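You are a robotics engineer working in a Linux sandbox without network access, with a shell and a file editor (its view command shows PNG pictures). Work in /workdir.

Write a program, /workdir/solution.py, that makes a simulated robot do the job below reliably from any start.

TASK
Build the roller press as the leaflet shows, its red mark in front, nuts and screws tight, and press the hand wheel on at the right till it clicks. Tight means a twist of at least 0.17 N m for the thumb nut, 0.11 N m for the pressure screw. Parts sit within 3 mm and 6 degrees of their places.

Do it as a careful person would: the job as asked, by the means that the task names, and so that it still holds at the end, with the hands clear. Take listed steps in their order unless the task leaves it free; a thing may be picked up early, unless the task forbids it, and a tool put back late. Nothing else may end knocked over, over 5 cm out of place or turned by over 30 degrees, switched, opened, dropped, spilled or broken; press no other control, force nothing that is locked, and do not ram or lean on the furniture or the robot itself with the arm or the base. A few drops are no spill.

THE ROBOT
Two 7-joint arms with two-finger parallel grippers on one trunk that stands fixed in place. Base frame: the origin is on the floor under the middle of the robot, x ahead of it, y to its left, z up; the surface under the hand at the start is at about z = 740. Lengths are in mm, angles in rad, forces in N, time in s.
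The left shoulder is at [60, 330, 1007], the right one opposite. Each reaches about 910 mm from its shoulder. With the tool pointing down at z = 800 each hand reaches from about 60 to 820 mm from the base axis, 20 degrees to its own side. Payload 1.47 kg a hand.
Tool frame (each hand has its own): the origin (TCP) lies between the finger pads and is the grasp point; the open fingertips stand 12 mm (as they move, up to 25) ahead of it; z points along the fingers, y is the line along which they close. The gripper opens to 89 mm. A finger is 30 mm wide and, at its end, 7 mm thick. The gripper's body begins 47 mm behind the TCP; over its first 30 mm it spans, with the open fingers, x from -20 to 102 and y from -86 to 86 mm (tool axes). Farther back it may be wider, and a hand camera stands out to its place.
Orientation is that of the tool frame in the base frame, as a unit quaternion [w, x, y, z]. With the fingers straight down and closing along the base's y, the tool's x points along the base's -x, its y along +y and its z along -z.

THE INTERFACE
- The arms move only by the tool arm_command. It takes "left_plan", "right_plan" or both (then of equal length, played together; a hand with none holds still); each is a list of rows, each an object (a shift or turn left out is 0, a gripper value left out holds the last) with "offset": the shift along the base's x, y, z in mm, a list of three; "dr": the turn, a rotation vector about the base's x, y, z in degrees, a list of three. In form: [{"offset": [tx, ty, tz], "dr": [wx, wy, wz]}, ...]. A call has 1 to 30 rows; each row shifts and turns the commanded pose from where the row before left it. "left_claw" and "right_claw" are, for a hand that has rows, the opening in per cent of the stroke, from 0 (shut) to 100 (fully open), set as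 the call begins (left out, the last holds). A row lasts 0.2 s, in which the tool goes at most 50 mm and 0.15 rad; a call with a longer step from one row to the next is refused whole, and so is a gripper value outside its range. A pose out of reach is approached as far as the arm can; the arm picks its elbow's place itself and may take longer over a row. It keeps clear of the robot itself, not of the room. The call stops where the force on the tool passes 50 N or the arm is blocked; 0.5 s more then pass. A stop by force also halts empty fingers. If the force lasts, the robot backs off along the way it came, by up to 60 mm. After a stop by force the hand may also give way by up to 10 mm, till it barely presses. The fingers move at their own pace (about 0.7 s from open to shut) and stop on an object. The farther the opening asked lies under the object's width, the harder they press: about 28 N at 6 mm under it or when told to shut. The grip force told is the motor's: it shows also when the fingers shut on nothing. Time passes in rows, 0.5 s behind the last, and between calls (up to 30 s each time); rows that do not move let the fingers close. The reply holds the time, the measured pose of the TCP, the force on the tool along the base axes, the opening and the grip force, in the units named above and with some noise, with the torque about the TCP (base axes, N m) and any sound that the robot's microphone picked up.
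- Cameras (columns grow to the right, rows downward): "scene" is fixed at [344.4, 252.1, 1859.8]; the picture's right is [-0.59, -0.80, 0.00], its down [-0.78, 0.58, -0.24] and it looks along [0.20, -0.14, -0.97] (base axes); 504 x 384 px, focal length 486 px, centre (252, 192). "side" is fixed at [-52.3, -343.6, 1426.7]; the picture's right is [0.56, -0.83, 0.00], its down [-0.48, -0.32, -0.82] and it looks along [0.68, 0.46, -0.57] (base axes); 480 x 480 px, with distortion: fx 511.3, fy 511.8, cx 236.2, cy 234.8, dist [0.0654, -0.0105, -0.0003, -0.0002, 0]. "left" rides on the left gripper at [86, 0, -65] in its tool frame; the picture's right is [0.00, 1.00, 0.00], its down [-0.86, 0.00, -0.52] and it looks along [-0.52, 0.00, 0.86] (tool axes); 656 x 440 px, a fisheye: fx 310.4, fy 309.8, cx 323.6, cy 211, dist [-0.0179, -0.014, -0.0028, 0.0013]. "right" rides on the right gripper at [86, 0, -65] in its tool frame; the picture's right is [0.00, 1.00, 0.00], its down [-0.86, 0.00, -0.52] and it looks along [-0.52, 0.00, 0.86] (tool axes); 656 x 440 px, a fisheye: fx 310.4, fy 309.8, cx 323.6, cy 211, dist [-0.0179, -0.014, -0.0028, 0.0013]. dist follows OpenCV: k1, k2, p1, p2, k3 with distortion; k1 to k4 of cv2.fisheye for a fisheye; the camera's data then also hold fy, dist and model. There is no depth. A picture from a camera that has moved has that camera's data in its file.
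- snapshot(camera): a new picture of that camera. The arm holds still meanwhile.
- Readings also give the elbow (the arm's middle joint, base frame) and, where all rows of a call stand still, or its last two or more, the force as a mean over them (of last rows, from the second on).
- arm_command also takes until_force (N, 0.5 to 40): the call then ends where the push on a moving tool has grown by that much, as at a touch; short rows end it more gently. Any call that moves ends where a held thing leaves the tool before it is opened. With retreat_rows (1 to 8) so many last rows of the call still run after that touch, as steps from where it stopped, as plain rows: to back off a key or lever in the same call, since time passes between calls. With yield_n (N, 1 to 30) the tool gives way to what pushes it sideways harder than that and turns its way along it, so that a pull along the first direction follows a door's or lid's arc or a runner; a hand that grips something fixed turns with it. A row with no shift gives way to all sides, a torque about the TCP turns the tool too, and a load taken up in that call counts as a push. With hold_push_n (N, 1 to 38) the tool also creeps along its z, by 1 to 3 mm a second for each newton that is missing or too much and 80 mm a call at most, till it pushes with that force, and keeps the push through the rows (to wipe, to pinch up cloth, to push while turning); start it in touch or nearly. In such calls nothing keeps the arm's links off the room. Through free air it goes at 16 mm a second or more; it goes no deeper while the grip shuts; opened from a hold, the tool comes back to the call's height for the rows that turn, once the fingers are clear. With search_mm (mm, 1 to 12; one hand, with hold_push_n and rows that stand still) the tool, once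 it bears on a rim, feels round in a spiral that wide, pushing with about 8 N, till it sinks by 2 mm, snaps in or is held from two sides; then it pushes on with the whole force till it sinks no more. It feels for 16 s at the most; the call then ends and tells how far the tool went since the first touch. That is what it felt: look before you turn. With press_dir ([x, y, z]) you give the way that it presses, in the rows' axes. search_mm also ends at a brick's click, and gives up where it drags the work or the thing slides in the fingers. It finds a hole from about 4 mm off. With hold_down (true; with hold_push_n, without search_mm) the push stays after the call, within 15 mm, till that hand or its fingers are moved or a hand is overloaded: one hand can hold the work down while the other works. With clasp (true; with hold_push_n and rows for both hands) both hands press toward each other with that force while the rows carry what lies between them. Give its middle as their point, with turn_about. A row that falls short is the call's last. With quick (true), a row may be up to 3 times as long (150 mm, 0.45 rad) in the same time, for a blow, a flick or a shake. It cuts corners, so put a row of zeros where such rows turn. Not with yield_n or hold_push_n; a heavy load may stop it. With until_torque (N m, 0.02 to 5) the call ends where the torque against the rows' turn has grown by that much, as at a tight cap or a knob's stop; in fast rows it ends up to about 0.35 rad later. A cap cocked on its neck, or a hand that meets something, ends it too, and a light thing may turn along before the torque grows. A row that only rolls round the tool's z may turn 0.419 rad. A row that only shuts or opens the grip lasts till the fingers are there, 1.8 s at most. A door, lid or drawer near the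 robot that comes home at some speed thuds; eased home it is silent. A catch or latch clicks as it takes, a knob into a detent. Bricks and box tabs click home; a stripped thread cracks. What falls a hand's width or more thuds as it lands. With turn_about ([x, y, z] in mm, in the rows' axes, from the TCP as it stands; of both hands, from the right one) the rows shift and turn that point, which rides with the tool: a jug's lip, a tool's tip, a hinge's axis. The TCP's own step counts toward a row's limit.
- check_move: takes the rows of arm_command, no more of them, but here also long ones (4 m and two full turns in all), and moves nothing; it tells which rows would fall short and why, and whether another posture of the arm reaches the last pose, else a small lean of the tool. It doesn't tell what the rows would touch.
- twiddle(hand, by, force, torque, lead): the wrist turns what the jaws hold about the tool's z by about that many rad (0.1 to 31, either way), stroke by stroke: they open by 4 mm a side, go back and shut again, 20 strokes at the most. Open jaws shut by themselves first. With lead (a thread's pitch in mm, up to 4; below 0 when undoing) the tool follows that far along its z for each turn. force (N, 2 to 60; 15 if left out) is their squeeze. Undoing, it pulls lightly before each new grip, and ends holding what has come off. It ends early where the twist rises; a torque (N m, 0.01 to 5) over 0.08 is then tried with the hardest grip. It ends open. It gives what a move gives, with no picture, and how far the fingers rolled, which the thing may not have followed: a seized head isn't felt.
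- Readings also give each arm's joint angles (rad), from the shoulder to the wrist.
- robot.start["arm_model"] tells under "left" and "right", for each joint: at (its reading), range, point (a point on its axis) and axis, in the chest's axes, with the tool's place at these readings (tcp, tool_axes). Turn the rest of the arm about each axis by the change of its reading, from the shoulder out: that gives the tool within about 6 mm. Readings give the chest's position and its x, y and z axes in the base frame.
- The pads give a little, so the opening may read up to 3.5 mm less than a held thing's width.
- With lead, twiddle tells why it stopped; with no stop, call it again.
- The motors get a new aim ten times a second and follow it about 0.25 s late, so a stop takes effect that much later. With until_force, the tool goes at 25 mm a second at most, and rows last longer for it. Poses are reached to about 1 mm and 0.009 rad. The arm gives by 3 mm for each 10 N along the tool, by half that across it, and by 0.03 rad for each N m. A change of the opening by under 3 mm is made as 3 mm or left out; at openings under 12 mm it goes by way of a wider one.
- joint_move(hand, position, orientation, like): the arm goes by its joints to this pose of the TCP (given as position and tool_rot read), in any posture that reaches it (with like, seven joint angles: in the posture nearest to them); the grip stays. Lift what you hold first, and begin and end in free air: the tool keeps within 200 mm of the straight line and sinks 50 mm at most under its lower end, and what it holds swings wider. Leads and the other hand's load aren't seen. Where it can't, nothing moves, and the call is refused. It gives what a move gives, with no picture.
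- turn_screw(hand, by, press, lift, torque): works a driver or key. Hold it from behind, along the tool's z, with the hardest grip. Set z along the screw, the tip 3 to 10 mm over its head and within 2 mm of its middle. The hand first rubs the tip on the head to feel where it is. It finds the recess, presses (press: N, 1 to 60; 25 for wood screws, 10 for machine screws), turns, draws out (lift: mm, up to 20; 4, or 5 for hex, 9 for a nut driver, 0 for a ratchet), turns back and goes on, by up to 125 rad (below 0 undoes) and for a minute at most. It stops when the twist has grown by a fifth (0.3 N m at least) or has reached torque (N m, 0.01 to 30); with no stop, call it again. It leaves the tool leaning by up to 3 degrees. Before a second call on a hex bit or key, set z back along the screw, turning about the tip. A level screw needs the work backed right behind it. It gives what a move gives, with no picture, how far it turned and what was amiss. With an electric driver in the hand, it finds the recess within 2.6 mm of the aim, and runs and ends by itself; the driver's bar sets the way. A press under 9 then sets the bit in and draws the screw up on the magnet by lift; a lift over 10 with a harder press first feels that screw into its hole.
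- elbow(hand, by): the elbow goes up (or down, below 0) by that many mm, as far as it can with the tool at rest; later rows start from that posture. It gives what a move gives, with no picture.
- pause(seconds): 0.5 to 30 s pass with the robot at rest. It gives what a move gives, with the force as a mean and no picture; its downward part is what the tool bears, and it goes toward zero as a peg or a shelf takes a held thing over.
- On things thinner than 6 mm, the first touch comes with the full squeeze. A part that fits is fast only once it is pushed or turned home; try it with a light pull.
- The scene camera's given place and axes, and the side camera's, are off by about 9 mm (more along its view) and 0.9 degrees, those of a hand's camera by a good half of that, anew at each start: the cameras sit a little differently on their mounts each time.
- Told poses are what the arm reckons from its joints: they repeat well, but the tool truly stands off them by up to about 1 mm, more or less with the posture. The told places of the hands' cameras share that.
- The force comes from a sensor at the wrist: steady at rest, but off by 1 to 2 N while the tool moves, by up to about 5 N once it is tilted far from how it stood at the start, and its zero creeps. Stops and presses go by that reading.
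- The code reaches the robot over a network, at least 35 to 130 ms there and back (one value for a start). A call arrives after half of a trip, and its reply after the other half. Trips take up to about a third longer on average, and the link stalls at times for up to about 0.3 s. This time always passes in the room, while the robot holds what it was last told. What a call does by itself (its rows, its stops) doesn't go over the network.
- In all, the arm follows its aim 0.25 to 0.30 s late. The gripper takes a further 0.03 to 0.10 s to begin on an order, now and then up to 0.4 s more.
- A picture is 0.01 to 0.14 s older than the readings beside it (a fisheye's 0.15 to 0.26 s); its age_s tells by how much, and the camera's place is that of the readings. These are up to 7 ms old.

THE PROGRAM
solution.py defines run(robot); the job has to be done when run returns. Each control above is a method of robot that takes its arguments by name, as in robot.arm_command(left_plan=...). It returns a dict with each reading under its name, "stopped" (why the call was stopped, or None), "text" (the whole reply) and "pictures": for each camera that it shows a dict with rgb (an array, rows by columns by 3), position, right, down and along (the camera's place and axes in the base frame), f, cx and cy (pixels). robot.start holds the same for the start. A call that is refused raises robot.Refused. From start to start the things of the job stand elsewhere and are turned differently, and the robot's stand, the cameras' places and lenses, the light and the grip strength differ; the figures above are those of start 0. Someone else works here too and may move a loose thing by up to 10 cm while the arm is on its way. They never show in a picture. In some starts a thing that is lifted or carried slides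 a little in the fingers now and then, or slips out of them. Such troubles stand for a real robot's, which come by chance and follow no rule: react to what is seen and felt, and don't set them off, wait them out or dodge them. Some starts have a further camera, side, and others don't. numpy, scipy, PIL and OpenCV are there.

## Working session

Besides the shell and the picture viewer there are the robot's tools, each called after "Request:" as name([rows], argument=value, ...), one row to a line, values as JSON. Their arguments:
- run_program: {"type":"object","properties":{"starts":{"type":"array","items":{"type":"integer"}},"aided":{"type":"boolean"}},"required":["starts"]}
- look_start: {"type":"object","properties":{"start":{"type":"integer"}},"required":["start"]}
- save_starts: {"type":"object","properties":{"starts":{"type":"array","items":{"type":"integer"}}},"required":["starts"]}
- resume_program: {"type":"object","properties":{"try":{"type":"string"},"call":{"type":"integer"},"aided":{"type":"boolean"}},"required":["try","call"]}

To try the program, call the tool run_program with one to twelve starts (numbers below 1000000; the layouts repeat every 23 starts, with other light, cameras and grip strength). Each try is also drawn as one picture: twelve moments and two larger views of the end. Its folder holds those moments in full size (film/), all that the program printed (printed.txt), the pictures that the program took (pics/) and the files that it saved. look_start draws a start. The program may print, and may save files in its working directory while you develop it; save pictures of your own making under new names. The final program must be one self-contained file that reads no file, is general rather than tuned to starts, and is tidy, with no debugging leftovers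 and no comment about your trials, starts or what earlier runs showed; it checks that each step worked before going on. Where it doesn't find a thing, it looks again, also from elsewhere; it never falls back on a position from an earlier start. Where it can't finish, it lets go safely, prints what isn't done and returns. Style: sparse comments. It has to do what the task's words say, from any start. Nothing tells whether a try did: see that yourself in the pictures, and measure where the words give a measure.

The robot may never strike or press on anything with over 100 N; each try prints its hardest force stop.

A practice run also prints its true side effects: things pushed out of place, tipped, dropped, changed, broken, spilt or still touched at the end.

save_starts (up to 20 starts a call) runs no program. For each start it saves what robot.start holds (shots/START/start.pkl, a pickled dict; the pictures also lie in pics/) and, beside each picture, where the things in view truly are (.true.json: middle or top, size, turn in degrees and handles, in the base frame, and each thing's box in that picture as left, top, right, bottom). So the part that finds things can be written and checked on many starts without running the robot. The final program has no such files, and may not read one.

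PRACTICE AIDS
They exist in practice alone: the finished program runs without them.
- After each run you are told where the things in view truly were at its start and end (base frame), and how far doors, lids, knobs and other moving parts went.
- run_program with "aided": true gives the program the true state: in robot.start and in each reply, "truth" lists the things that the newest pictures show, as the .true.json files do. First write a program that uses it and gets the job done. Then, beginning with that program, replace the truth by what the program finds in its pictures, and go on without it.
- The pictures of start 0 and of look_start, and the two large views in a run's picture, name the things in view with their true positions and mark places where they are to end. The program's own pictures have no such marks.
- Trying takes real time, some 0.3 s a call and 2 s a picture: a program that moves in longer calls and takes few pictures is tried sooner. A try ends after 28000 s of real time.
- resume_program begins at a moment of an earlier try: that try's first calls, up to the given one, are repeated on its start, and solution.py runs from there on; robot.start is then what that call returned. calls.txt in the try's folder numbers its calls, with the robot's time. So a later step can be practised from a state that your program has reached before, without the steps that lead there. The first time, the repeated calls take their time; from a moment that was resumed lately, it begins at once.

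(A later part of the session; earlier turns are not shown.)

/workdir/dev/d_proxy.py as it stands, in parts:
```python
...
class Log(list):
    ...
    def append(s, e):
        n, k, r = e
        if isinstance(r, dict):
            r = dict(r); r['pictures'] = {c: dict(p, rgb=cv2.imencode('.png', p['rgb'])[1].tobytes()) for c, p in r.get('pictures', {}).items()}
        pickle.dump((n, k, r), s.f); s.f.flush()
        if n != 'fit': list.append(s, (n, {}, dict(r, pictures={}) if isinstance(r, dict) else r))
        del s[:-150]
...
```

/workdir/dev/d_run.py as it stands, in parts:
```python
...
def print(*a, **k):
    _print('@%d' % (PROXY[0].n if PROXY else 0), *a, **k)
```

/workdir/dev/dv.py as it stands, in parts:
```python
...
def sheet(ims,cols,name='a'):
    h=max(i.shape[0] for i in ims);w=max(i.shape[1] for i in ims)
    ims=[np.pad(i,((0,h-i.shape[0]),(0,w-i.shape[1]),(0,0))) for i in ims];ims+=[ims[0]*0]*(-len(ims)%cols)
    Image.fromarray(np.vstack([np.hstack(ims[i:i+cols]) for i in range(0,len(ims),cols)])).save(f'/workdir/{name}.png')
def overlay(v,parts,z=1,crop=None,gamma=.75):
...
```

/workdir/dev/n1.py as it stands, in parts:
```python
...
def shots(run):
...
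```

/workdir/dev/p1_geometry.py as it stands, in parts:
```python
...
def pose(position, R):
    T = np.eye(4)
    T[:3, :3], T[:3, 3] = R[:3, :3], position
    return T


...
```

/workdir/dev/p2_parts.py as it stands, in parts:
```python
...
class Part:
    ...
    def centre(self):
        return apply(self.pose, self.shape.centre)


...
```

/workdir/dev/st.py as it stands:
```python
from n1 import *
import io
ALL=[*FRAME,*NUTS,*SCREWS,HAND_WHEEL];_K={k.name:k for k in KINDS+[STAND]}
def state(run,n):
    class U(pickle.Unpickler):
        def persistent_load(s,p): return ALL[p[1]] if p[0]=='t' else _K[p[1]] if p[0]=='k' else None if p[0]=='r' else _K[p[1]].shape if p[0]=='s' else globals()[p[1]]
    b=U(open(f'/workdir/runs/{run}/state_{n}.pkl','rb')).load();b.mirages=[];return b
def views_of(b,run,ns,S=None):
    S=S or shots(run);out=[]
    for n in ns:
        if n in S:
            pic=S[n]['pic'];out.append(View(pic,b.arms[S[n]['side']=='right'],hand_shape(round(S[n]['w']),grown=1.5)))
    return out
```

Request:
run_program(starts=[0,5,6,8,9,12,15,17,18,19], aided=true)

```text
start 0: the program ran to its end; ended at 320 s after 97 calls; force stops 0; side effects: none; picture: runs/039_start0/film.png
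truly, at the start (base frame, mm): press base middle [613.0, 176.0, 809.0], turned -91.0 degrees; bed roller middle [671.0, -30.0, 762.0], turned 179.0 degrees; drive roller middle [735.0, -45.0, 762.0], turned 179.0 degrees; side cheek middle [670.0, 310.0, 792.0], turned -91.0 degrees; thin runner middle [612.0, -29.0, 754.0], turned 179.0 degrees; brass bearing middle [530.0, 301.0, 758.0], turned 100.0 degrees; brass bearing middle [506.0, 454.0, 758.0], turned -91.0 degrees; red bridge middle [601.0, -164.0, 757.0], turned -91.0 degrees; side cheek middle [672.0, 372.0, 792.0], turned -91.0 degrees; thin runner middle [562.0, -28.0, 754.0], turned 179.0 degrees; brass bearing middle [476.0, 364.0, 758.0], turned 106.0 degrees; brass bearing middle [508.0, 522.0, 758.0], turned -91.0 degrees; red bridge middle [600.0, -219.0, 757.0], turned -91.0 degrees; sliding bed middle [653.0, 538.0, 764.0], turned 101.0 degrees; thumb nut middle [495.0, 53.0, 753.0], turned -91.0 degrees; thumb nut middle [494.0, 0.0, 753.0], turned -91.0 degrees
truly, at the end (base frame, mm): press base middle [613.0, 176.0, 809.0], turned -91.0 degrees; bed roller middle [671.0, -30.0, 762.0], turned 179.0 degrees; drive roller middle [735.0, -45.0, 762.0], turned 179.0 degrees; side cheek middle [670.0, 310.0, 792.0], turned -91.0 degrees; thin runner middle [612.0, -29.0, 754.0], turned 179.0 degrees; brass bearing middle [530.0, 301.0, 758.0], turned 100.0 degrees; brass bearing middle [506.0, 454.0, 758.0], turned -91.0 degrees; red bridge middle [601.0, -164.0, 757.0], turned -91.0 degrees; side cheek middle [637.0, 166.0, 769.0], turned -104.0 degrees; thin runner middle [562.0, -28.0, 754.0], turned 179.0 degrees; brass bearing middle [476.0, 364.0, 758.0], turned 106.0 degrees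; brass bearing middle [508.0, 522.0, 758.0], turned -91.0 degrees; red bridge middle [600.0, -219.0, 757.0], turned -91.0 degrees; sliding bed middle [653.0, 538.0, 764.0], turned 101.0 degrees; thumb nut middle [495.0, 53.0, 753.0], turned -91.0 degrees; thumb nut middle [494.0, 0.0, 753.0], turned -91.0 degrees
@32 DROP cheek [637. 229. 937.]
@34 the cheek slipped out of the fingers: looking again
@43 no way was found to take the cheek: looking again
@52 no way was found to take the cheek: looking again
@61 no way was found to take the cheek: looking again
@70 no way was found to take the cheek: looking again
@79 no way was found to take the cheek: looking again
@88 no way was found to take the cheek: looking again
@97 no way was found to take the cheek: looking again
@97 ^^^^^^^^^^^^^^^
  File "solution.py", line 1436, in persist
    raise trouble
  File "solution.py", line 1430, in persist
    return action(*arguments)
  File "solution.py", line 1670, in fit_in
    self.relay(parts, goal)
    ~~~~~~~~~~^^^^^^^^^^^^^
  File "solution.py", line 1535, in relay
    raise Trouble(f"no way was found to take the {parts[0].kind.name}")
<run_path>.Trouble: no way was found to take the cheek

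@97 real 510 cpu 96 MB 249

start 5: the program ran to its end; ended at 3004 s after 1105 calls; force stops 0; side effects: none; picture: runs/039_start5/film.png
truly, at the start (base frame, mm): press base middle [601.0, 38.0, 809.0], turned 83.0 degrees; bed roller middle [697.0, -165.0, 762.0], turned -180.0 degrees; drive roller middle [762.0, -179.0, 762.0], turned 180.0 degrees; side cheek middle [690.0, 175.0, 792.0], turned -90.0 degrees; thin runner middle [638.0, -165.0, 754.0], turned -180.0 degrees; brass bearing middle [565.0, 201.0, 758.0], turned -159.0 degrees; brass bearing middle [523.0, 316.0, 758.0], turned -90.0 degrees; red bridge middle [630.0, -300.0, 757.0], turned -90.0 degrees; side cheek middle [690.0, 237.0, 792.0], turned -90.0 degrees; thin runner middle [588.0, -165.0, 754.0], turned -180.0 degrees; brass bearing middle [517.0, 443.0, 758.0], turned 7.0 degrees; brass bearing middle [523.0, 384.0, 758.0], turned -90.0 degrees; red bridge middle [630.0, -355.0, 757.0], turned -90.0 degrees; sliding bed middle [738.0, 401.0, 764.0], turned 93.0 degrees; thumb nut middle [520.0, -85.0, 753.0], turned -90.0 degrees; thumb nut middle [520.0, -138.0, 753.0], turned -90.0 degrees
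truly, at the end (base frame, mm): press base middle [635.0, 54.0, 809.0], turned -89.0 degrees; bed roller middle [634.0, 53.0, 787.0], turned -179.0 degrees; drive roller middle [635.0, 40.0, 825.0], turned -179.0 degrees; side cheek middle [636.0, -9.0, 806.0], turned -89.0 degrees; thin runner middle [705.0, 56.0, 795.0], turned 1.0 degrees; brass bearing middle [636.0, -9.0, 782.0], turned -89.0 degrees; brass bearing middle [636.0, -8.0, 830.0], turned -89.0 degrees; red bridge middle [634.0, 116.0, 857.0], turned -89.0 degrees; side cheek middle [634.0, 116.0, 806.0], turned -89.0 degrees; thin runner middle [565.0, 52.0, 795.0], turned -179.0 degrees; brass bearing middle [633.0, 116.0, 782.0], turned 91.0 degrees; brass bearing middle [634.0, 117.0, 830.0], turned -89.0 degrees; red bridge middle [636.0, -9.0, 857.0], turned 92.0 degrees; sliding bed middle [635.0, 54.0, 814.0], turned 91.0 degrees; thumb nut middle [663.0, 118.0, 869.0], turned 98.0 degrees; thumb nut middle [605.0, 116.0, 869.0], turned -94.0 degrees
@267 DROP cheek [695. 234. 866.]
@269 the cheek slipped out of the fingers: looking again
@398 DROP bed roller [ 701. -166.  905.]
@400 the bed roller slipped out of the fingers: looking again
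@481 DROP bearing [528. 383. 806.]
@483 the bearing slipped out of the fingers: looking again
@640 DROP thumb nut [ 525. -139.  898.]
@642 the thumb nut slipped out of the fingers: looking again
@817 twist 0.21
@849 twist 0.23
@927 twist 0.17
@956 twist 0.21
@1105 ['a thumb nut could be tried with 0.17 N m only']
@1105 real 5993 cpu 219 MB 250

start 6: the program ran to its end; ended at 720 s after 224 calls; force stops 0; side effects: none; picture: runs/039_start6/film.png
truly, at the start (base frame, mm): press base middle [605.0, 130.0, 809.0], turned -90.0 degrees; bed roller middle [667.0, -75.0, 762.0], turned -180.0 degrees; drive roller middle [732.0, -88.0, 762.0], turned -180.0 degrees; side cheek middle [660.0, 265.0, 792.0], turned -90.0 degrees; thin runner middle [608.0, -75.0, 754.0], turned -180.0 degrees; brass bearing middle [785.0, 286.0, 756.0], turned -115.0 degrees; brass bearing middle [493.0, 406.0, 758.0], turned -90.0 degrees; red bridge middle [600.0, -210.0, 757.0], turned -90.0 degrees; side cheek middle [660.0, 327.0, 792.0], turned -90.0 degrees; thin runner middle [558.0, -75.0, 754.0], turned -180.0 degrees; brass bearing middle [465.0, 556.0, 758.0], turned -143.0 degrees; brass bearing middle [493.0, 474.0, 758.0], turned -90.0 degrees; red bridge middle [600.0, -265.0, 757.0], turned -90.0 degrees; sliding bed middle [632.0, 515.0, 762.0], turned 131.0 degrees; thumb nut middle [490.0, 5.0, 753.0], turned -90.0 degrees; thumb nut middle [490.0, -48.0, 753.0], turned -90.0 degrees
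truly, at the end (base frame, mm): press base middle [605.0, 130.0, 809.0], turned -90.0 degrees; bed roller middle [667.0, -75.0, 762.0], turned 0.0 degrees; drive roller middle [732.0, -88.0, 762.0], turned -180.0 degrees; side cheek middle [605.0, 193.0, 806.0], turned -90.0 degrees; thin runner middle [674.0, 130.0, 795.0], turned -1.0 degrees; brass bearing middle [605.0, 193.0, 782.0], turned 90.0 degrees; brass bearing middle [493.0, 406.0, 758.0], turned -90.0 degrees; red bridge middle [600.0, -210.0, 757.0], turned -90.0 degrees; side cheek middle [604.0, 68.0, 806.0], turned -90.0 degrees; thin runner middle [643.0, -72.0, 754.0], turned 0.0 degrees; brass bearing middle [604.0, 68.0, 782.0], turned -90.0 degrees; brass bearing middle [493.0, 474.0, 758.0], turned -90.0 degrees; red bridge middle [600.0, -265.0, 757.0], turned -90.0 degrees; sliding bed middle [632.0, 515.0, 762.0], turned 131.0 degrees; thumb nut middle [490.0, 5.0, 753.0], turned -90.0 degrees; thumb nut middle [490.0, -48.0, 753.0], turned -90.0 degrees
@99 the bearing slipped out of the fingers: looking again
@158 DROP runner [556. -75. 874.]
@160 the runner slipped out of the fingers: looking again
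@170 no way was found to take the runner: looking again
@179 no way was found to take the runner: looking again
@188 no way was found to take the runner: looking again
@197 no way was found to take the runner: looking again
@206 no way was found to take the runner: looking again
@215 no way was found to take the runner: looking again
@224 no way was found to take the runner: looking again
@224 ^^^^^^^^^^^^^^
  File "solution.py", line 1436, in persist
    raise trouble
  File "solution.py", line 1430, in persist
    return action(*arguments)
  File "solution.py", line 1670, in fit_in
    self.relay(parts, goal)
    ~~~~~~~~~~^^^^^^^^^^^^^
  File "solution.py", line 1535, in relay
    raise Trouble(f"no way was found to take the {parts[0].kind.name}")
<run_path>.Trouble: no way was found to take the runner

@224 real 2329 cpu 1503 MB 259

start 8: the program ran to its end; ended at 2467 s after 780 calls; force stops 0; side effects: none; picture: runs/039_start8/film.png
truly, at the start (base frame, mm): press base middle [605.0, 230.0, 809.0], turned -90.0 degrees; bed roller middle [667.0, 25.0, 762.0], turned -180.0 degrees; drive roller middle [732.0, 12.0, 762.0], turned -180.0 degrees; side cheek middle [660.0, 365.0, 792.0], turned -90.0 degrees; thin runner middle [608.0, 25.0, 754.0], turned -180.0 degrees; brass bearing middle [552.0, 613.0, 758.0], turned 110.0 degrees; brass bearing middle [493.0, 506.0, 758.0], turned -90.0 degrees; red bridge middle [600.0, -110.0, 757.0], turned -90.0 degrees; side cheek middle [660.0, 427.0, 792.0], turned -90.0 degrees; thin runner middle [558.0, 25.0, 754.0], turned -180.0 degrees; brass bearing middle [506.0, 355.0, 758.0], turned 26.0 degrees; brass bearing middle [493.0, 574.0, 758.0], turned -90.0 degrees; red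 bridge middle [600.0, -165.0, 757.0], turned -90.0 degrees; sliding bed middle [689.0, 565.0, 765.0], turned -36.0 degrees; thumb nut middle [490.0, 105.0, 753.0], turned -90.0 degrees; thumb nut middle [490.0, 52.0, 753.0], turned -90.0 degrees
truly, at the end (base frame, mm): press base middle [605.0, 230.0, 809.0], turned -90.0 degrees; bed roller middle [606.0, 229.0, 787.0], turned 180.0 degrees; drive roller middle [606.0, 216.0, 825.0], turned 179.0 degrees; side cheek middle [606.0, 167.0, 806.0], turned -90.0 degrees; thin runner middle [676.0, 229.0, 795.0], turned 180.0 degrees; brass bearing middle [606.0, 292.0, 782.0], turned 90.0 degrees; brass bearing middle [606.0, 168.0, 830.0], turned -90.0 degrees; red bridge middle [607.0, 292.0, 857.0], turned 89.0 degrees; side cheek middle [606.0, 292.0, 806.0], turned -90.0 degrees; thin runner middle [536.0, 230.0, 795.0], turned 180.0 degrees; brass bearing middle [605.0, 167.0, 782.0], turned -90.0 degrees; brass bearing middle [607.0, 293.0, 830.0], turned -90.0 degrees; red bridge middle [606.0, 167.0, 857.0], turned -90.0 degrees; sliding bed middle [605.0, 230.0, 814.0], turned 89.0 degrees; thumb nut middle [577.0, 293.0, 869.0], turned -52.0 degrees; thumb nut middle [635.0, 293.0, 869.0], turned -139.0 degrees
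@92 DROP bearing [506. 357. 903.]
@94 the bearing slipped out of the fingers: looking again
@179 DROP bed roller [629. 153. 907.]
@181 the bed roller slipped out of the fingers: looking again
@219 DROP sliding bed [688. 566. 886.]
@221 the sliding bed slipped out of the fingers: looking again
@256 DROP drive roller [732.  12. 907.]
@258 the drive roller slipped out of the fingers: looking again
@536 twist 0.21
@566 twist 0.23
@596 twist 0.30
@626 twist 0.30
@780 []
@780 real 4955 cpu 211 MB 250

start 9: the program ran to its end; ended at 2250 s after 902 calls; force stops 0; side effects: none; picture: runs/039_start9/film.png
truly, at the start (base frame, mm): press base middle [517.0, 94.0, 808.0], turned 2.0 degrees; bed roller middle [693.0, -120.0, 762.0], turned -179.0 degrees; drive roller middle [758.0, -132.0, 762.0], turned -179.0 degrees; side cheek middle [678.0, 220.0, 792.0], turned -89.0 degrees; thin runner middle [634.0, -121.0, 754.0], turned -179.0 degrees; brass bearing middle [488.0, 223.0, 758.0], turned -169.0 degrees; brass bearing middle [508.0, 357.0, 758.0], turned -89.0 degrees; red bridge middle [629.0, -257.0, 757.0], turned -89.0 degrees; side cheek middle [677.0, 282.0, 792.0], turned -89.0 degrees; thin runner middle [584.0, -123.0, 754.0], turned -179.0 degrees; brass bearing middle [525.0, 506.0, 758.0], turned -105.0 degrees; brass bearing middle [507.0, 425.0, 758.0], turned -89.0 degrees; red bridge middle [630.0, -312.0, 757.0], turned -89.0 degrees; sliding bed middle [728.0, 470.0, 762.0], turned -6.0 degrees; thumb nut middle [513.0, -31.0, 753.0], turned -12.0 degrees; thumb nut middle [515.0, -97.0, 753.0], turned -89.0 degrees
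truly, at the end (base frame, mm): press base middle [633.0, 94.0, 809.0], turned -87.0 degrees; bed roller middle [635.0, 94.0, 787.0], turned 3.0 degrees; drive roller middle [635.0, 80.0, 825.0], turned -177.0 degrees; side cheek middle [631.0, 156.0, 806.0], turned -87.0 degrees; thin runner middle [564.0, 91.0, 795.0], turned -177.0 degrees; brass bearing middle [638.0, 31.0, 782.0], turned 93.0 degrees; brass bearing middle [637.0, 31.0, 830.0], turned -87.0 degrees; red bridge middle [637.0, 31.0, 857.0], turned 94.0 degrees; side cheek middle [637.0, 31.0, 806.0], turned -87.0 degrees; thin runner middle [704.0, 97.0, 795.0], turned -177.0 degrees; brass bearing middle [631.0, 157.0, 782.0], turned -87.0 degrees; brass bearing middle [631.0, 157.0, 830.0], turned -87.0 degrees; red bridge middle [631.0, 157.0, 857.0], turned -87.0 degrees; sliding bed middle [635.0, 95.0, 814.0], turned -87.0 degrees; thumb nut middle [665.0, 33.0, 869.0], turned -106.0 degrees; thumb nut middle [601.0, 155.0, 869.0], turned -96.0 degrees
@405 DROP sliding bed [734. 470. 859.]
@407 the sliding bed slipped out of the fingers: looking again
@566 the thumb nut slipped out of the fingers: looking again
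@740 twist 0.28
@770 twist 0.39
@826 twist 0.21
@880 twist 0.27
@888 DROP pressure screw [ 542. -175.  932.]
@890 the pressure screw slipped out of the fingers: looking again
@902 ^^^^^^^^^^
  File "solution.py", line 1430, in persist
    return action(*arguments)
  File "solution.py", line 1664, in fit_in
    self.take(part, plan)
    ~~~~~~~~~^^^^^^^^^^^^
  File "solution.py", line 1468, in take
    self.mirages += [part] * (share < 0.3 and part.quality < 0.6)
                    ~~~~~~~^~~~~~~~~~~~~~~~~~~~~~~~~~~~~~~~~~~~~~
TypeError: can't multiply sequence by non-int of type 'numpy.bool'

@902 real 4729 cpu 201 MB 248

start 12: the program ran to its end; ended at 2611 s after 960 calls; force stops 0; side effects: none; picture: runs/039_start12/film.png
truly, at the start (base frame, mm): press base middle [624.0, 127.0, 809.0], turned 4.0 degrees; bed roller middle [667.0, -75.0, 762.0], turned -180.0 degrees; drive roller middle [732.0, -88.0, 762.0], turned -180.0 degrees; side cheek middle [660.0, 265.0, 792.0], turned -90.0 degrees; thin runner middle [608.0, -75.0, 754.0], turned -180.0 degrees; brass bearing middle [492.0, 310.0, 758.0], turned -67.0 degrees; brass bearing middle [493.0, 406.0, 758.0], turned -90.0 degrees; red bridge middle [600.0, -210.0, 757.0], turned -90.0 degrees; side cheek middle [660.0, 327.0, 792.0], turned -90.0 degrees; thin runner middle [558.0, -75.0, 754.0], turned -180.0 degrees; brass bearing middle [739.0, 366.0, 758.0], turned 79.0 degrees; brass bearing middle [493.0, 474.0, 758.0], turned -90.0 degrees; red bridge middle [600.0, -265.0, 757.0], turned -90.0 degrees; sliding bed middle [641.0, 504.0, 763.0], turned 94.0 degrees; thumb nut middle [490.0, 5.0, 753.0], turned -90.0 degrees; thumb nut middle [490.0, -48.0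, 753.0], turned -90.0 degrees
truly, at the end (base frame, mm): press base middle [607.0, 143.0, 809.0], turned -89.0 degrees; bed roller middle [607.0, 142.0, 787.0], turned -179.0 degrees; drive roller middle [607.0, 131.0, 825.0], turned 0.0 degrees; side cheek middle [606.0, 205.0, 806.0], turned -89.0 degrees; thin runner middle [677.0, 143.0, 795.0], turned 1.0 degrees; brass bearing middle [606.0, 205.0, 782.0], turned 91.0 degrees; brass bearing middle [607.0, 206.0, 830.0], turned -89.0 degrees; red bridge middle [607.0, 205.0, 857.0], turned -89.0 degrees; side cheek middle [608.0, 80.0, 806.0], turned -89.0 degrees; thin runner middle [537.0, 142.0, 795.0], turned -179.0 degrees; brass bearing middle [607.0, 80.0, 782.0], turned -89.0 degrees; brass bearing middle [608.0, 81.0, 830.0], turned -89.0 degrees; red bridge middle [608.0, 79.0, 857.0], turned 91.0 degrees; sliding bed middle [608.0, 142.0, 814.0], turned -89.0 degrees; thumb nut middle [577.0, 205.0, 869.0], turned 75.0 degrees; thumb nut middle [637.0, 80.0, 869.0], turned -106.0 degrees
@154 DROP cheek [660. 327. 890.]
@156 the cheek slipped out of the fingers: looking again
@287 DROP runner [557. -75. 827.]
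@289 the runner slipped out of the fingers: looking again
@348 DROP sliding bed [641. 503. 811.]
@350 the sliding bed slipped out of the fingers: looking again
@508 joint_move was refused: it found no way there; nothing moved: looking again
@511 joint_move was refused: it found no way there; nothing moved: looking again
@514 joint_move was refused: it found no way there; nothing moved: looking again
@576 DROP thumb nut [490.   5. 826.]
@578 the thumb nut slipped out of the fingers: looking again
@718 twist 0.29
@748 twist 0.34
@778 twist 0.25
@810 twist 0.23
@960 []
@960 real 4983 cpu 205 MB 250

start 15: the program ran to its end; ended at 2350 s after 795 calls; force stops 0; side effects: none; picture: runs/039_start15/film.png
truly, at the start (base frame, mm): press base middle [623.0, 38.0, 809.0], turned -89.0 degrees; bed roller middle [689.0, -166.0, 762.0], turned -179.0 degrees; drive roller middle [754.0, -179.0, 762.0], turned -179.0 degrees; side cheek middle [676.0, 174.0, 792.0], turned -89.0 degrees; thin runner middle [630.0, -167.0, 754.0], turned -179.0 degrees; brass bearing middle [492.0, 161.0, 758.0], turned 58.0 degrees; brass bearing middle [506.0, 312.0, 758.0], turned -89.0 degrees; red bridge middle [624.0, -302.0, 757.0], turned -89.0 degrees; side cheek middle [675.0, 236.0, 792.0], turned -89.0 degrees; thin runner middle [580.0, -168.0, 754.0], turned -179.0 degrees; brass bearing middle [563.0, 285.0, 758.0], turned 23.0 degrees; brass bearing middle [505.0, 380.0, 758.0], turned -89.0 degrees; red bridge middle [625.0, -357.0, 757.0], turned -89.0 degrees; sliding bed middle [693.0, 383.0, 762.0], turned 164.0 degrees; thumb nut middle [510.0, -89.0, 753.0], turned -89.0 degrees; thumb nut middle [511.0, -142.0, 753.0], turned -89.0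 degrees
truly, at the end (base frame, mm): press base middle [623.0, 38.0, 809.0], turned -89.0 degrees; bed roller middle [623.0, 36.0, 787.0], turned -179.0 degrees; drive roller middle [623.0, 24.0, 825.0], turned -179.0 degrees; side cheek middle [624.0, -25.0, 806.0], turned -89.0 degrees; thin runner middle [553.0, 35.0, 795.0], turned -179.0 degrees; brass bearing middle [623.0, -25.0, 782.0], turned 91.0 degrees; brass bearing middle [624.0, -26.0, 830.0], turned -89.0 degrees; red bridge middle [623.0, -25.0, 857.0], turned 91.0 degrees; side cheek middle [621.0, 100.0, 806.0], turned -89.0 degrees; thin runner middle [693.0, 39.0, 795.0], turned 1.0 degrees; brass bearing middle [621.0, 100.0, 782.0], turned -89.0 degrees; brass bearing middle [621.0, 100.0, 830.0], turned -89.0 degrees; red bridge middle [622.0, 101.0, 857.0], turned -89.0 degrees; sliding bed middle [624.0, 38.0, 814.0], turned 91.0 degrees; thumb nut middle [593.0, 100.0, 869.0], turned -110.0 degrees; thumb nut middle [653.0, -25.0, 869.0], turned -19.0 degrees
@32 DROP cheek [675. 173. 937.]
@34 the cheek slipped out of the fingers: looking again
@219 DROP drive roller [ 752. -179.  867.]
@221 the drive roller slipped out of the fingers: looking again
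@435 DROP thumb nut [ 514. -241.  898.]
@437 the thumb nut slipped out of the fingers: looking again
@510 twist 0.24
@538 twist 0.25
@616 twist 0.19
@647 twist 0.22
@655 DROP pressure screw [ 514. -370.  824.]
@657 the pressure screw slipped out of the fingers: looking again
@704 the right arm did not get where it was sent: looking again
@717 the right arm did not get where it was sent: looking again
@730 the right arm did not get where it was sent: looking again
@743 the right arm did not get where it was sent: looking again
@756 the right arm did not get where it was sent: looking again
@769 the right arm did not get where it was sent: looking again
@782 the right arm did not get where it was sent: looking again
@795 the right arm did not get where it was sent: looking again
@795 lan)
    ~~~~~~~~~^^^^^^^^^^^^
  File "solution.py", line 1458, in take
    self.travel(arm, moved(backed(part.pose @ plan.take, 25), 15 * Z), plan.opening)
    ~~~~~~~~~~~^^^^^^^^^^^^^^^^^^^^^^^^^^^^^^^^^^^^^^^^^^^^^^^^^^^^^^^^^^^^^^^^^^^^^
  File "solution.py", line 1306, in travel
    raise Trouble(f"the {arm.side} arm did not get where it was sent")
<run_path>.Trouble: the right arm did not get where it was sent

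@795 real 4243 cpu 181 MB 256

start 17: the program ran to its end; ended at 2835 s after 947 calls; force stops 0; side effects: none; picture: runs/039_start17/film.png
truly, at the start (base frame, mm): press base middle [623.0, 81.0, 809.0], turned -89.0 degrees; bed roller middle [688.0, -123.0, 762.0], turned -179.0 degrees; drive roller middle [754.0, -136.0, 762.0], turned -179.0 degrees; side cheek middle [675.0, 217.0, 792.0], turned -89.0 degrees; thin runner middle [629.0, -124.0, 754.0], turned -179.0 degrees; brass bearing middle [540.0, 247.0, 758.0], turned -59.0 degrees; brass bearing middle [506.0, 355.0, 758.0], turned -89.0 degrees; red bridge middle [624.0, -259.0, 757.0], turned -89.0 degrees; side cheek middle [674.0, 279.0, 792.0], turned -89.0 degrees; thin runner middle [579.0, -125.0, 754.0], turned -179.0 degrees; brass bearing middle [476.0, 467.0, 758.0], turned 79.0 degrees; brass bearing middle [505.0, 423.0, 758.0], turned -89.0 degrees; red bridge middle [624.0, -314.0, 757.0], turned -89.0 degrees; sliding bed middle [675.0, 428.0, 765.0], turned 78.0 degrees; thumb nut middle [510.0, -46.0, 753.0], turned -89.0 degrees; thumb nut middle [511.0, -99.0, 753.0], turned -89.0 degrees
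truly, at the end (base frame, mm): press base middle [624.0, 80.0, 809.0], turned -89.0 degrees; bed roller middle [625.0, 78.0, 787.0], turned -179.0 degrees; drive roller middle [624.0, 66.0, 825.0], turned -180.0 degrees; side cheek middle [625.0, 16.0, 806.0], turned -89.0 degrees; thin runner middle [554.0, 79.0, 795.0], turned -179.0 degrees; brass bearing middle [623.0, 142.0, 782.0], turned 91.0 degrees; brass bearing middle [624.0, 17.0, 830.0], turned -89.0 degrees; red bridge middle [625.0, 17.0, 857.0], turned -89.0 degrees; side cheek middle [623.0, 142.0, 806.0], turned -89.0 degrees; thin runner middle [694.0, 81.0, 795.0], turned 1.0 degrees; brass bearing middle [625.0, 16.0, 782.0], turned -89.0 degrees; brass bearing middle [623.0, 143.0, 830.0], turned -89.0 degrees; red bridge middle [624.0, 143.0, 857.0], turned -89.0 degrees; sliding bed middle [625.0, 79.0, 814.0], turned 91.0 degrees; thumb nut middle [654.0, 17.0, 869.0], turned -111.0 degrees; thumb nut middle [595.0, 142.0, 869.0], turned -169.0 degrees
@264 DROP drive roller [ 752. -135.  866.]
@266 the drive roller slipped out of the fingers: looking again
@366 DROP bridge [ 623. -203.  902.]
@368 the bridge slipped out of the fingers: looking again
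@406 DROP thumb nut [510. -45. 898.]
@408 the thumb nut slipped out of the fingers: looking again
@419 the thumb nut is not where it was: looking again
@612 twist 0.23
@690 twist 0.18
@744 twist 0.23
@773 twist 0.26
@812 DROP pressure screw [ 546. -240.  924.]
@814 the pressure screw slipped out of the fingers: looking again
@947 []
@947 real 5592 cpu 203 MB 258

start 18: the program ran to its end; ended at 1819 s after 548 calls; force stops 0; side effects: none; picture: runs/039_start18/film.png
truly, at the start (base frame, mm): press base middle [605.0, 130.0, 809.0], turned -90.0 degrees; bed roller middle [667.0, -75.0, 762.0], turned -180.0 degrees; drive roller middle [732.0, -88.0, 762.0], turned -180.0 degrees; side cheek middle [660.0, 265.0, 792.0], turned -90.0 degrees; thin runner middle [608.0, -75.0, 754.0], turned -180.0 degrees; brass bearing middle [479.0, 544.0, 758.0], turned -47.0 degrees; brass bearing middle [493.0, 406.0, 758.0], turned -90.0 degrees; red bridge middle [600.0, -210.0, 757.0], turned -90.0 degrees; side cheek middle [660.0, 327.0, 792.0], turned -90.0 degrees; thin runner middle [558.0, -75.0, 754.0], turned -180.0 degrees; brass bearing middle [476.0, 353.0, 758.0], turned -50.0 degrees; brass bearing middle [493.0, 474.0, 758.0], turned -90.0 degrees; red bridge middle [600.0, -265.0, 757.0], turned -90.0 degrees; sliding bed middle [646.0, 493.0, 762.0], turned 163.0 degrees; thumb nut middle [490.0, 5.0, 753.0], turned -90.0 degrees; thumb nut middle [490.0, -48.0, 753.0], turned -90.0 degrees
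truly, at the end (base frame, mm): press base middle [605.0, 130.0, 809.0], turned -90.0 degrees; bed roller middle [605.0, 129.0, 787.0], turned -180.0 degrees; drive roller middle [606.0, 116.0, 825.0], turned -180.0 degrees; side cheek middle [605.0, 193.0, 806.0], turned -90.0 degrees; thin runner middle [535.0, 130.0, 795.0], turned 180.0 degrees; brass bearing middle [606.0, 67.0, 782.0], turned -90.0 degrees; brass bearing middle [605.0, 193.0, 830.0], turned -90.0 degrees; red bridge middle [606.0, 192.0, 857.0], turned -90.0 degrees; side cheek middle [605.0, 67.0, 806.0], turned -90.0 degrees; thin runner middle [675.0, 130.0, 795.0], turned -180.0 degrees; brass bearing middle [605.0, 193.0, 782.0], turned 90.0 degrees; brass bearing middle [605.0, 67.0, 830.0], turned -90.0 degrees; red bridge middle [605.0, 67.0, 857.0], turned 91.0 degrees; sliding bed middle [605.0, 129.0, 814.0], turned -90.0 degrees; thumb nut middle [634.0, 193.0, 869.0], turned -94.0 degrees; thumb nut middle [550.0, 32.0, 757.0], turned -176.0 degrees
@67 the bearing is not where it was: looking again
@154 DROP runner [590. -24. 899.]
@156 the runner slipped out of the fingers: looking again
@437 DROP thumb nut [594.  34. 898.]
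@439 the thumb nut slipped out of the fingers: looking again
@484 no way was found to take the thumb nut: looking again
@493 no way was found to take the thumb nut: looking again
@502 no way was found to take the thumb nut: looking again
@511 no way was found to take the thumb nut: looking again
@520 no way was found to take the thumb nut: looking again
@529 no way was found to take the thumb nut: looking again
@539 no way was found to take the thumb nut: looking again
@548 no way was found to take the thumb nut: looking again
@548 ^^^^^^^^^^^
  File "solution.py", line 1436, in persist
    raise trouble
  File "solution.py", line 1430, in persist
    return action(*arguments)
  File "solution.py", line 1670, in fit_in
    self.relay(parts, goal)
    ~~~~~~~~~~^^^^^^^^^^^^^
  File "solution.py", line 1535, in relay
    raise Trouble(f"no way was found to take the {parts[0].kind.name}")
<run_path>.Trouble: no way was found to take the thumb nut

@548 real 3040 cpu 508 MB 252

start 19: the program ran to its end; ended at 2740 s after 978 calls; force stops 1, the hardest at 50 N; side effects: none; picture: runs/039_start19/film.png
truly, at the start (base frame, mm): press base middle [675.0, 177.0, 809.0], turned -91.0 degrees; bed roller middle [734.0, -29.0, 762.0], turned 179.0 degrees; drive roller middle [799.0, -43.0, 762.0], turned 179.0 degrees; side cheek middle [732.0, 311.0, 792.0], turned -91.0 degrees; thin runner middle [675.0, -28.0, 754.0], turned 179.0 degrees; brass bearing middle [524.0, 337.0, 758.0], turned 51.0 degrees; brass bearing middle [567.0, 455.0, 758.0], turned -91.0 degrees; red bridge middle [665.0, -163.0, 757.0], turned -91.0 degrees; side cheek middle [733.0, 373.0, 792.0], turned -91.0 degrees; thin runner middle [625.0, -27.0, 754.0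], turned 179.0 degrees; brass bearing middle [613.0, 612.0, 758.0], turned 88.0 degrees; brass bearing middle [568.0, 523.0, 758.0], turned -91.0 degrees; red bridge middle [664.0, -218.0, 757.0], turned -91.0 degrees; sliding bed middle [778.0, 537.0, 764.0], turned 134.0 degrees; thumb nut middle [558.0, 54.0, 753.0], turned -91.0 degrees; thumb nut middle [557.0, 1.0, 753.0], turned -91.0 degrees
truly, at the end (base frame, mm): press base middle [677.0, 178.0, 809.0], turned -91.0 degrees; bed roller middle [677.0, 177.0, 787.0], turned 180.0 degrees; drive roller middle [678.0, 166.0, 825.0], turned 180.0 degrees; side cheek middle [678.0, 241.0, 806.0], turned -91.0 degrees; thin runner middle [608.0, 179.0, 795.0], turned -1.0 degrees; brass bearing middle [677.0, 116.0, 782.0], turned 89.0 degrees; brass bearing middle [678.0, 240.0, 830.0], turned -91.0 degrees; red bridge middle [679.0, 241.0, 857.0], turned -90.0 degrees; side cheek middle [677.0, 116.0, 806.0], turned -91.0 degrees; thin runner middle [748.0, 177.0, 795.0], turned 179.0 degrees; brass bearing middle [678.0, 241.0, 782.0], turned -90.0 degrees; brass bearing middle [677.0, 115.0, 830.0], turned -91.0 degrees; red bridge middle [677.0, 116.0, 857.0], turned -91.0 degrees; sliding bed middle [679.0, 178.0, 814.0], turned 89.0 degrees; thumb nut middle [707.0, 241.0, 869.0], turned 73.0 degrees; thumb nut middle [705.0, 115.0, 869.0], turned -89.0 degrees
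@152 DROP bed roller [729. -26. 894.]
@154 the bed roller slipped out of the fingers: looking again
@216 DROP drive roller [736.  60. 919.]
@218 the drive roller slipped out of the fingers: looking again
@318 the bridge has slid too far in the fingers: looking again
@367 DROP thumb nut [ 556. -104.  899.]
@369 the thumb nut slipped out of the fingers: looking again
@591 twist 0.23
@662 twist 0.18
@739 twist 0.15
@815 twist 0.22
@910 DROP hand wheel [ 755. -158.  831.]
@912 the hand wheel slipped out of the fingers: looking again
@978 ['a thumb nut could be tried with 0.15 N m only']
@978 real 5647 cpu 205 MB 249
```

```bash
cd /workdir/dev; export OMP_NUM_THREADS=1; cat > n10.py <<'E'
from st import *
ims=[]
for a in sys.argv[1:]:
    run,n,kn=a.split(':');b=state(run,int(n));S=shots(run);ns=sorted(x for x in S if x<=int(n))[-3:]
    V=views_of(b,run,ns,S);P=[p for p in b.parts if p.kind.name.startswith(kn) and p.seat is None]
    print(run,[(p.centre.round(),p.level,round(float(p.quality),2),p.pose[2,:3].round(2)) for p in P])
    p=min(P,key=lambda p:p.quality)
    for v in V: ims.append(overlay(v,b.parts,2.2,(p.centre,500,380)))
sheet(ims,3)
E
python n10.py 039_start0:97:cheek 039_start6:224:runner 039_start18:548:thumb 039_start15:795:press
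```

```text
039_start0 [(array([670., 311., 792.]), True, 0.81, array([0., 0., 1.])), (array([636., 166., 769.]), True, 0.84, array([-0.,  1., -0.]))]
039_start6 [(array([644., -72., 754.]), True, 0.56, array([-0., -0.,  1.]))]
039_start18 [(array([550.,  32., 757.]), True, 0.58, array([-0.,  1., -0.]))]
039_start15 [(array([ 549., -372.,  759.]), False, 0.85, array([-0.  ,  1.  ,  0.01]))]
```

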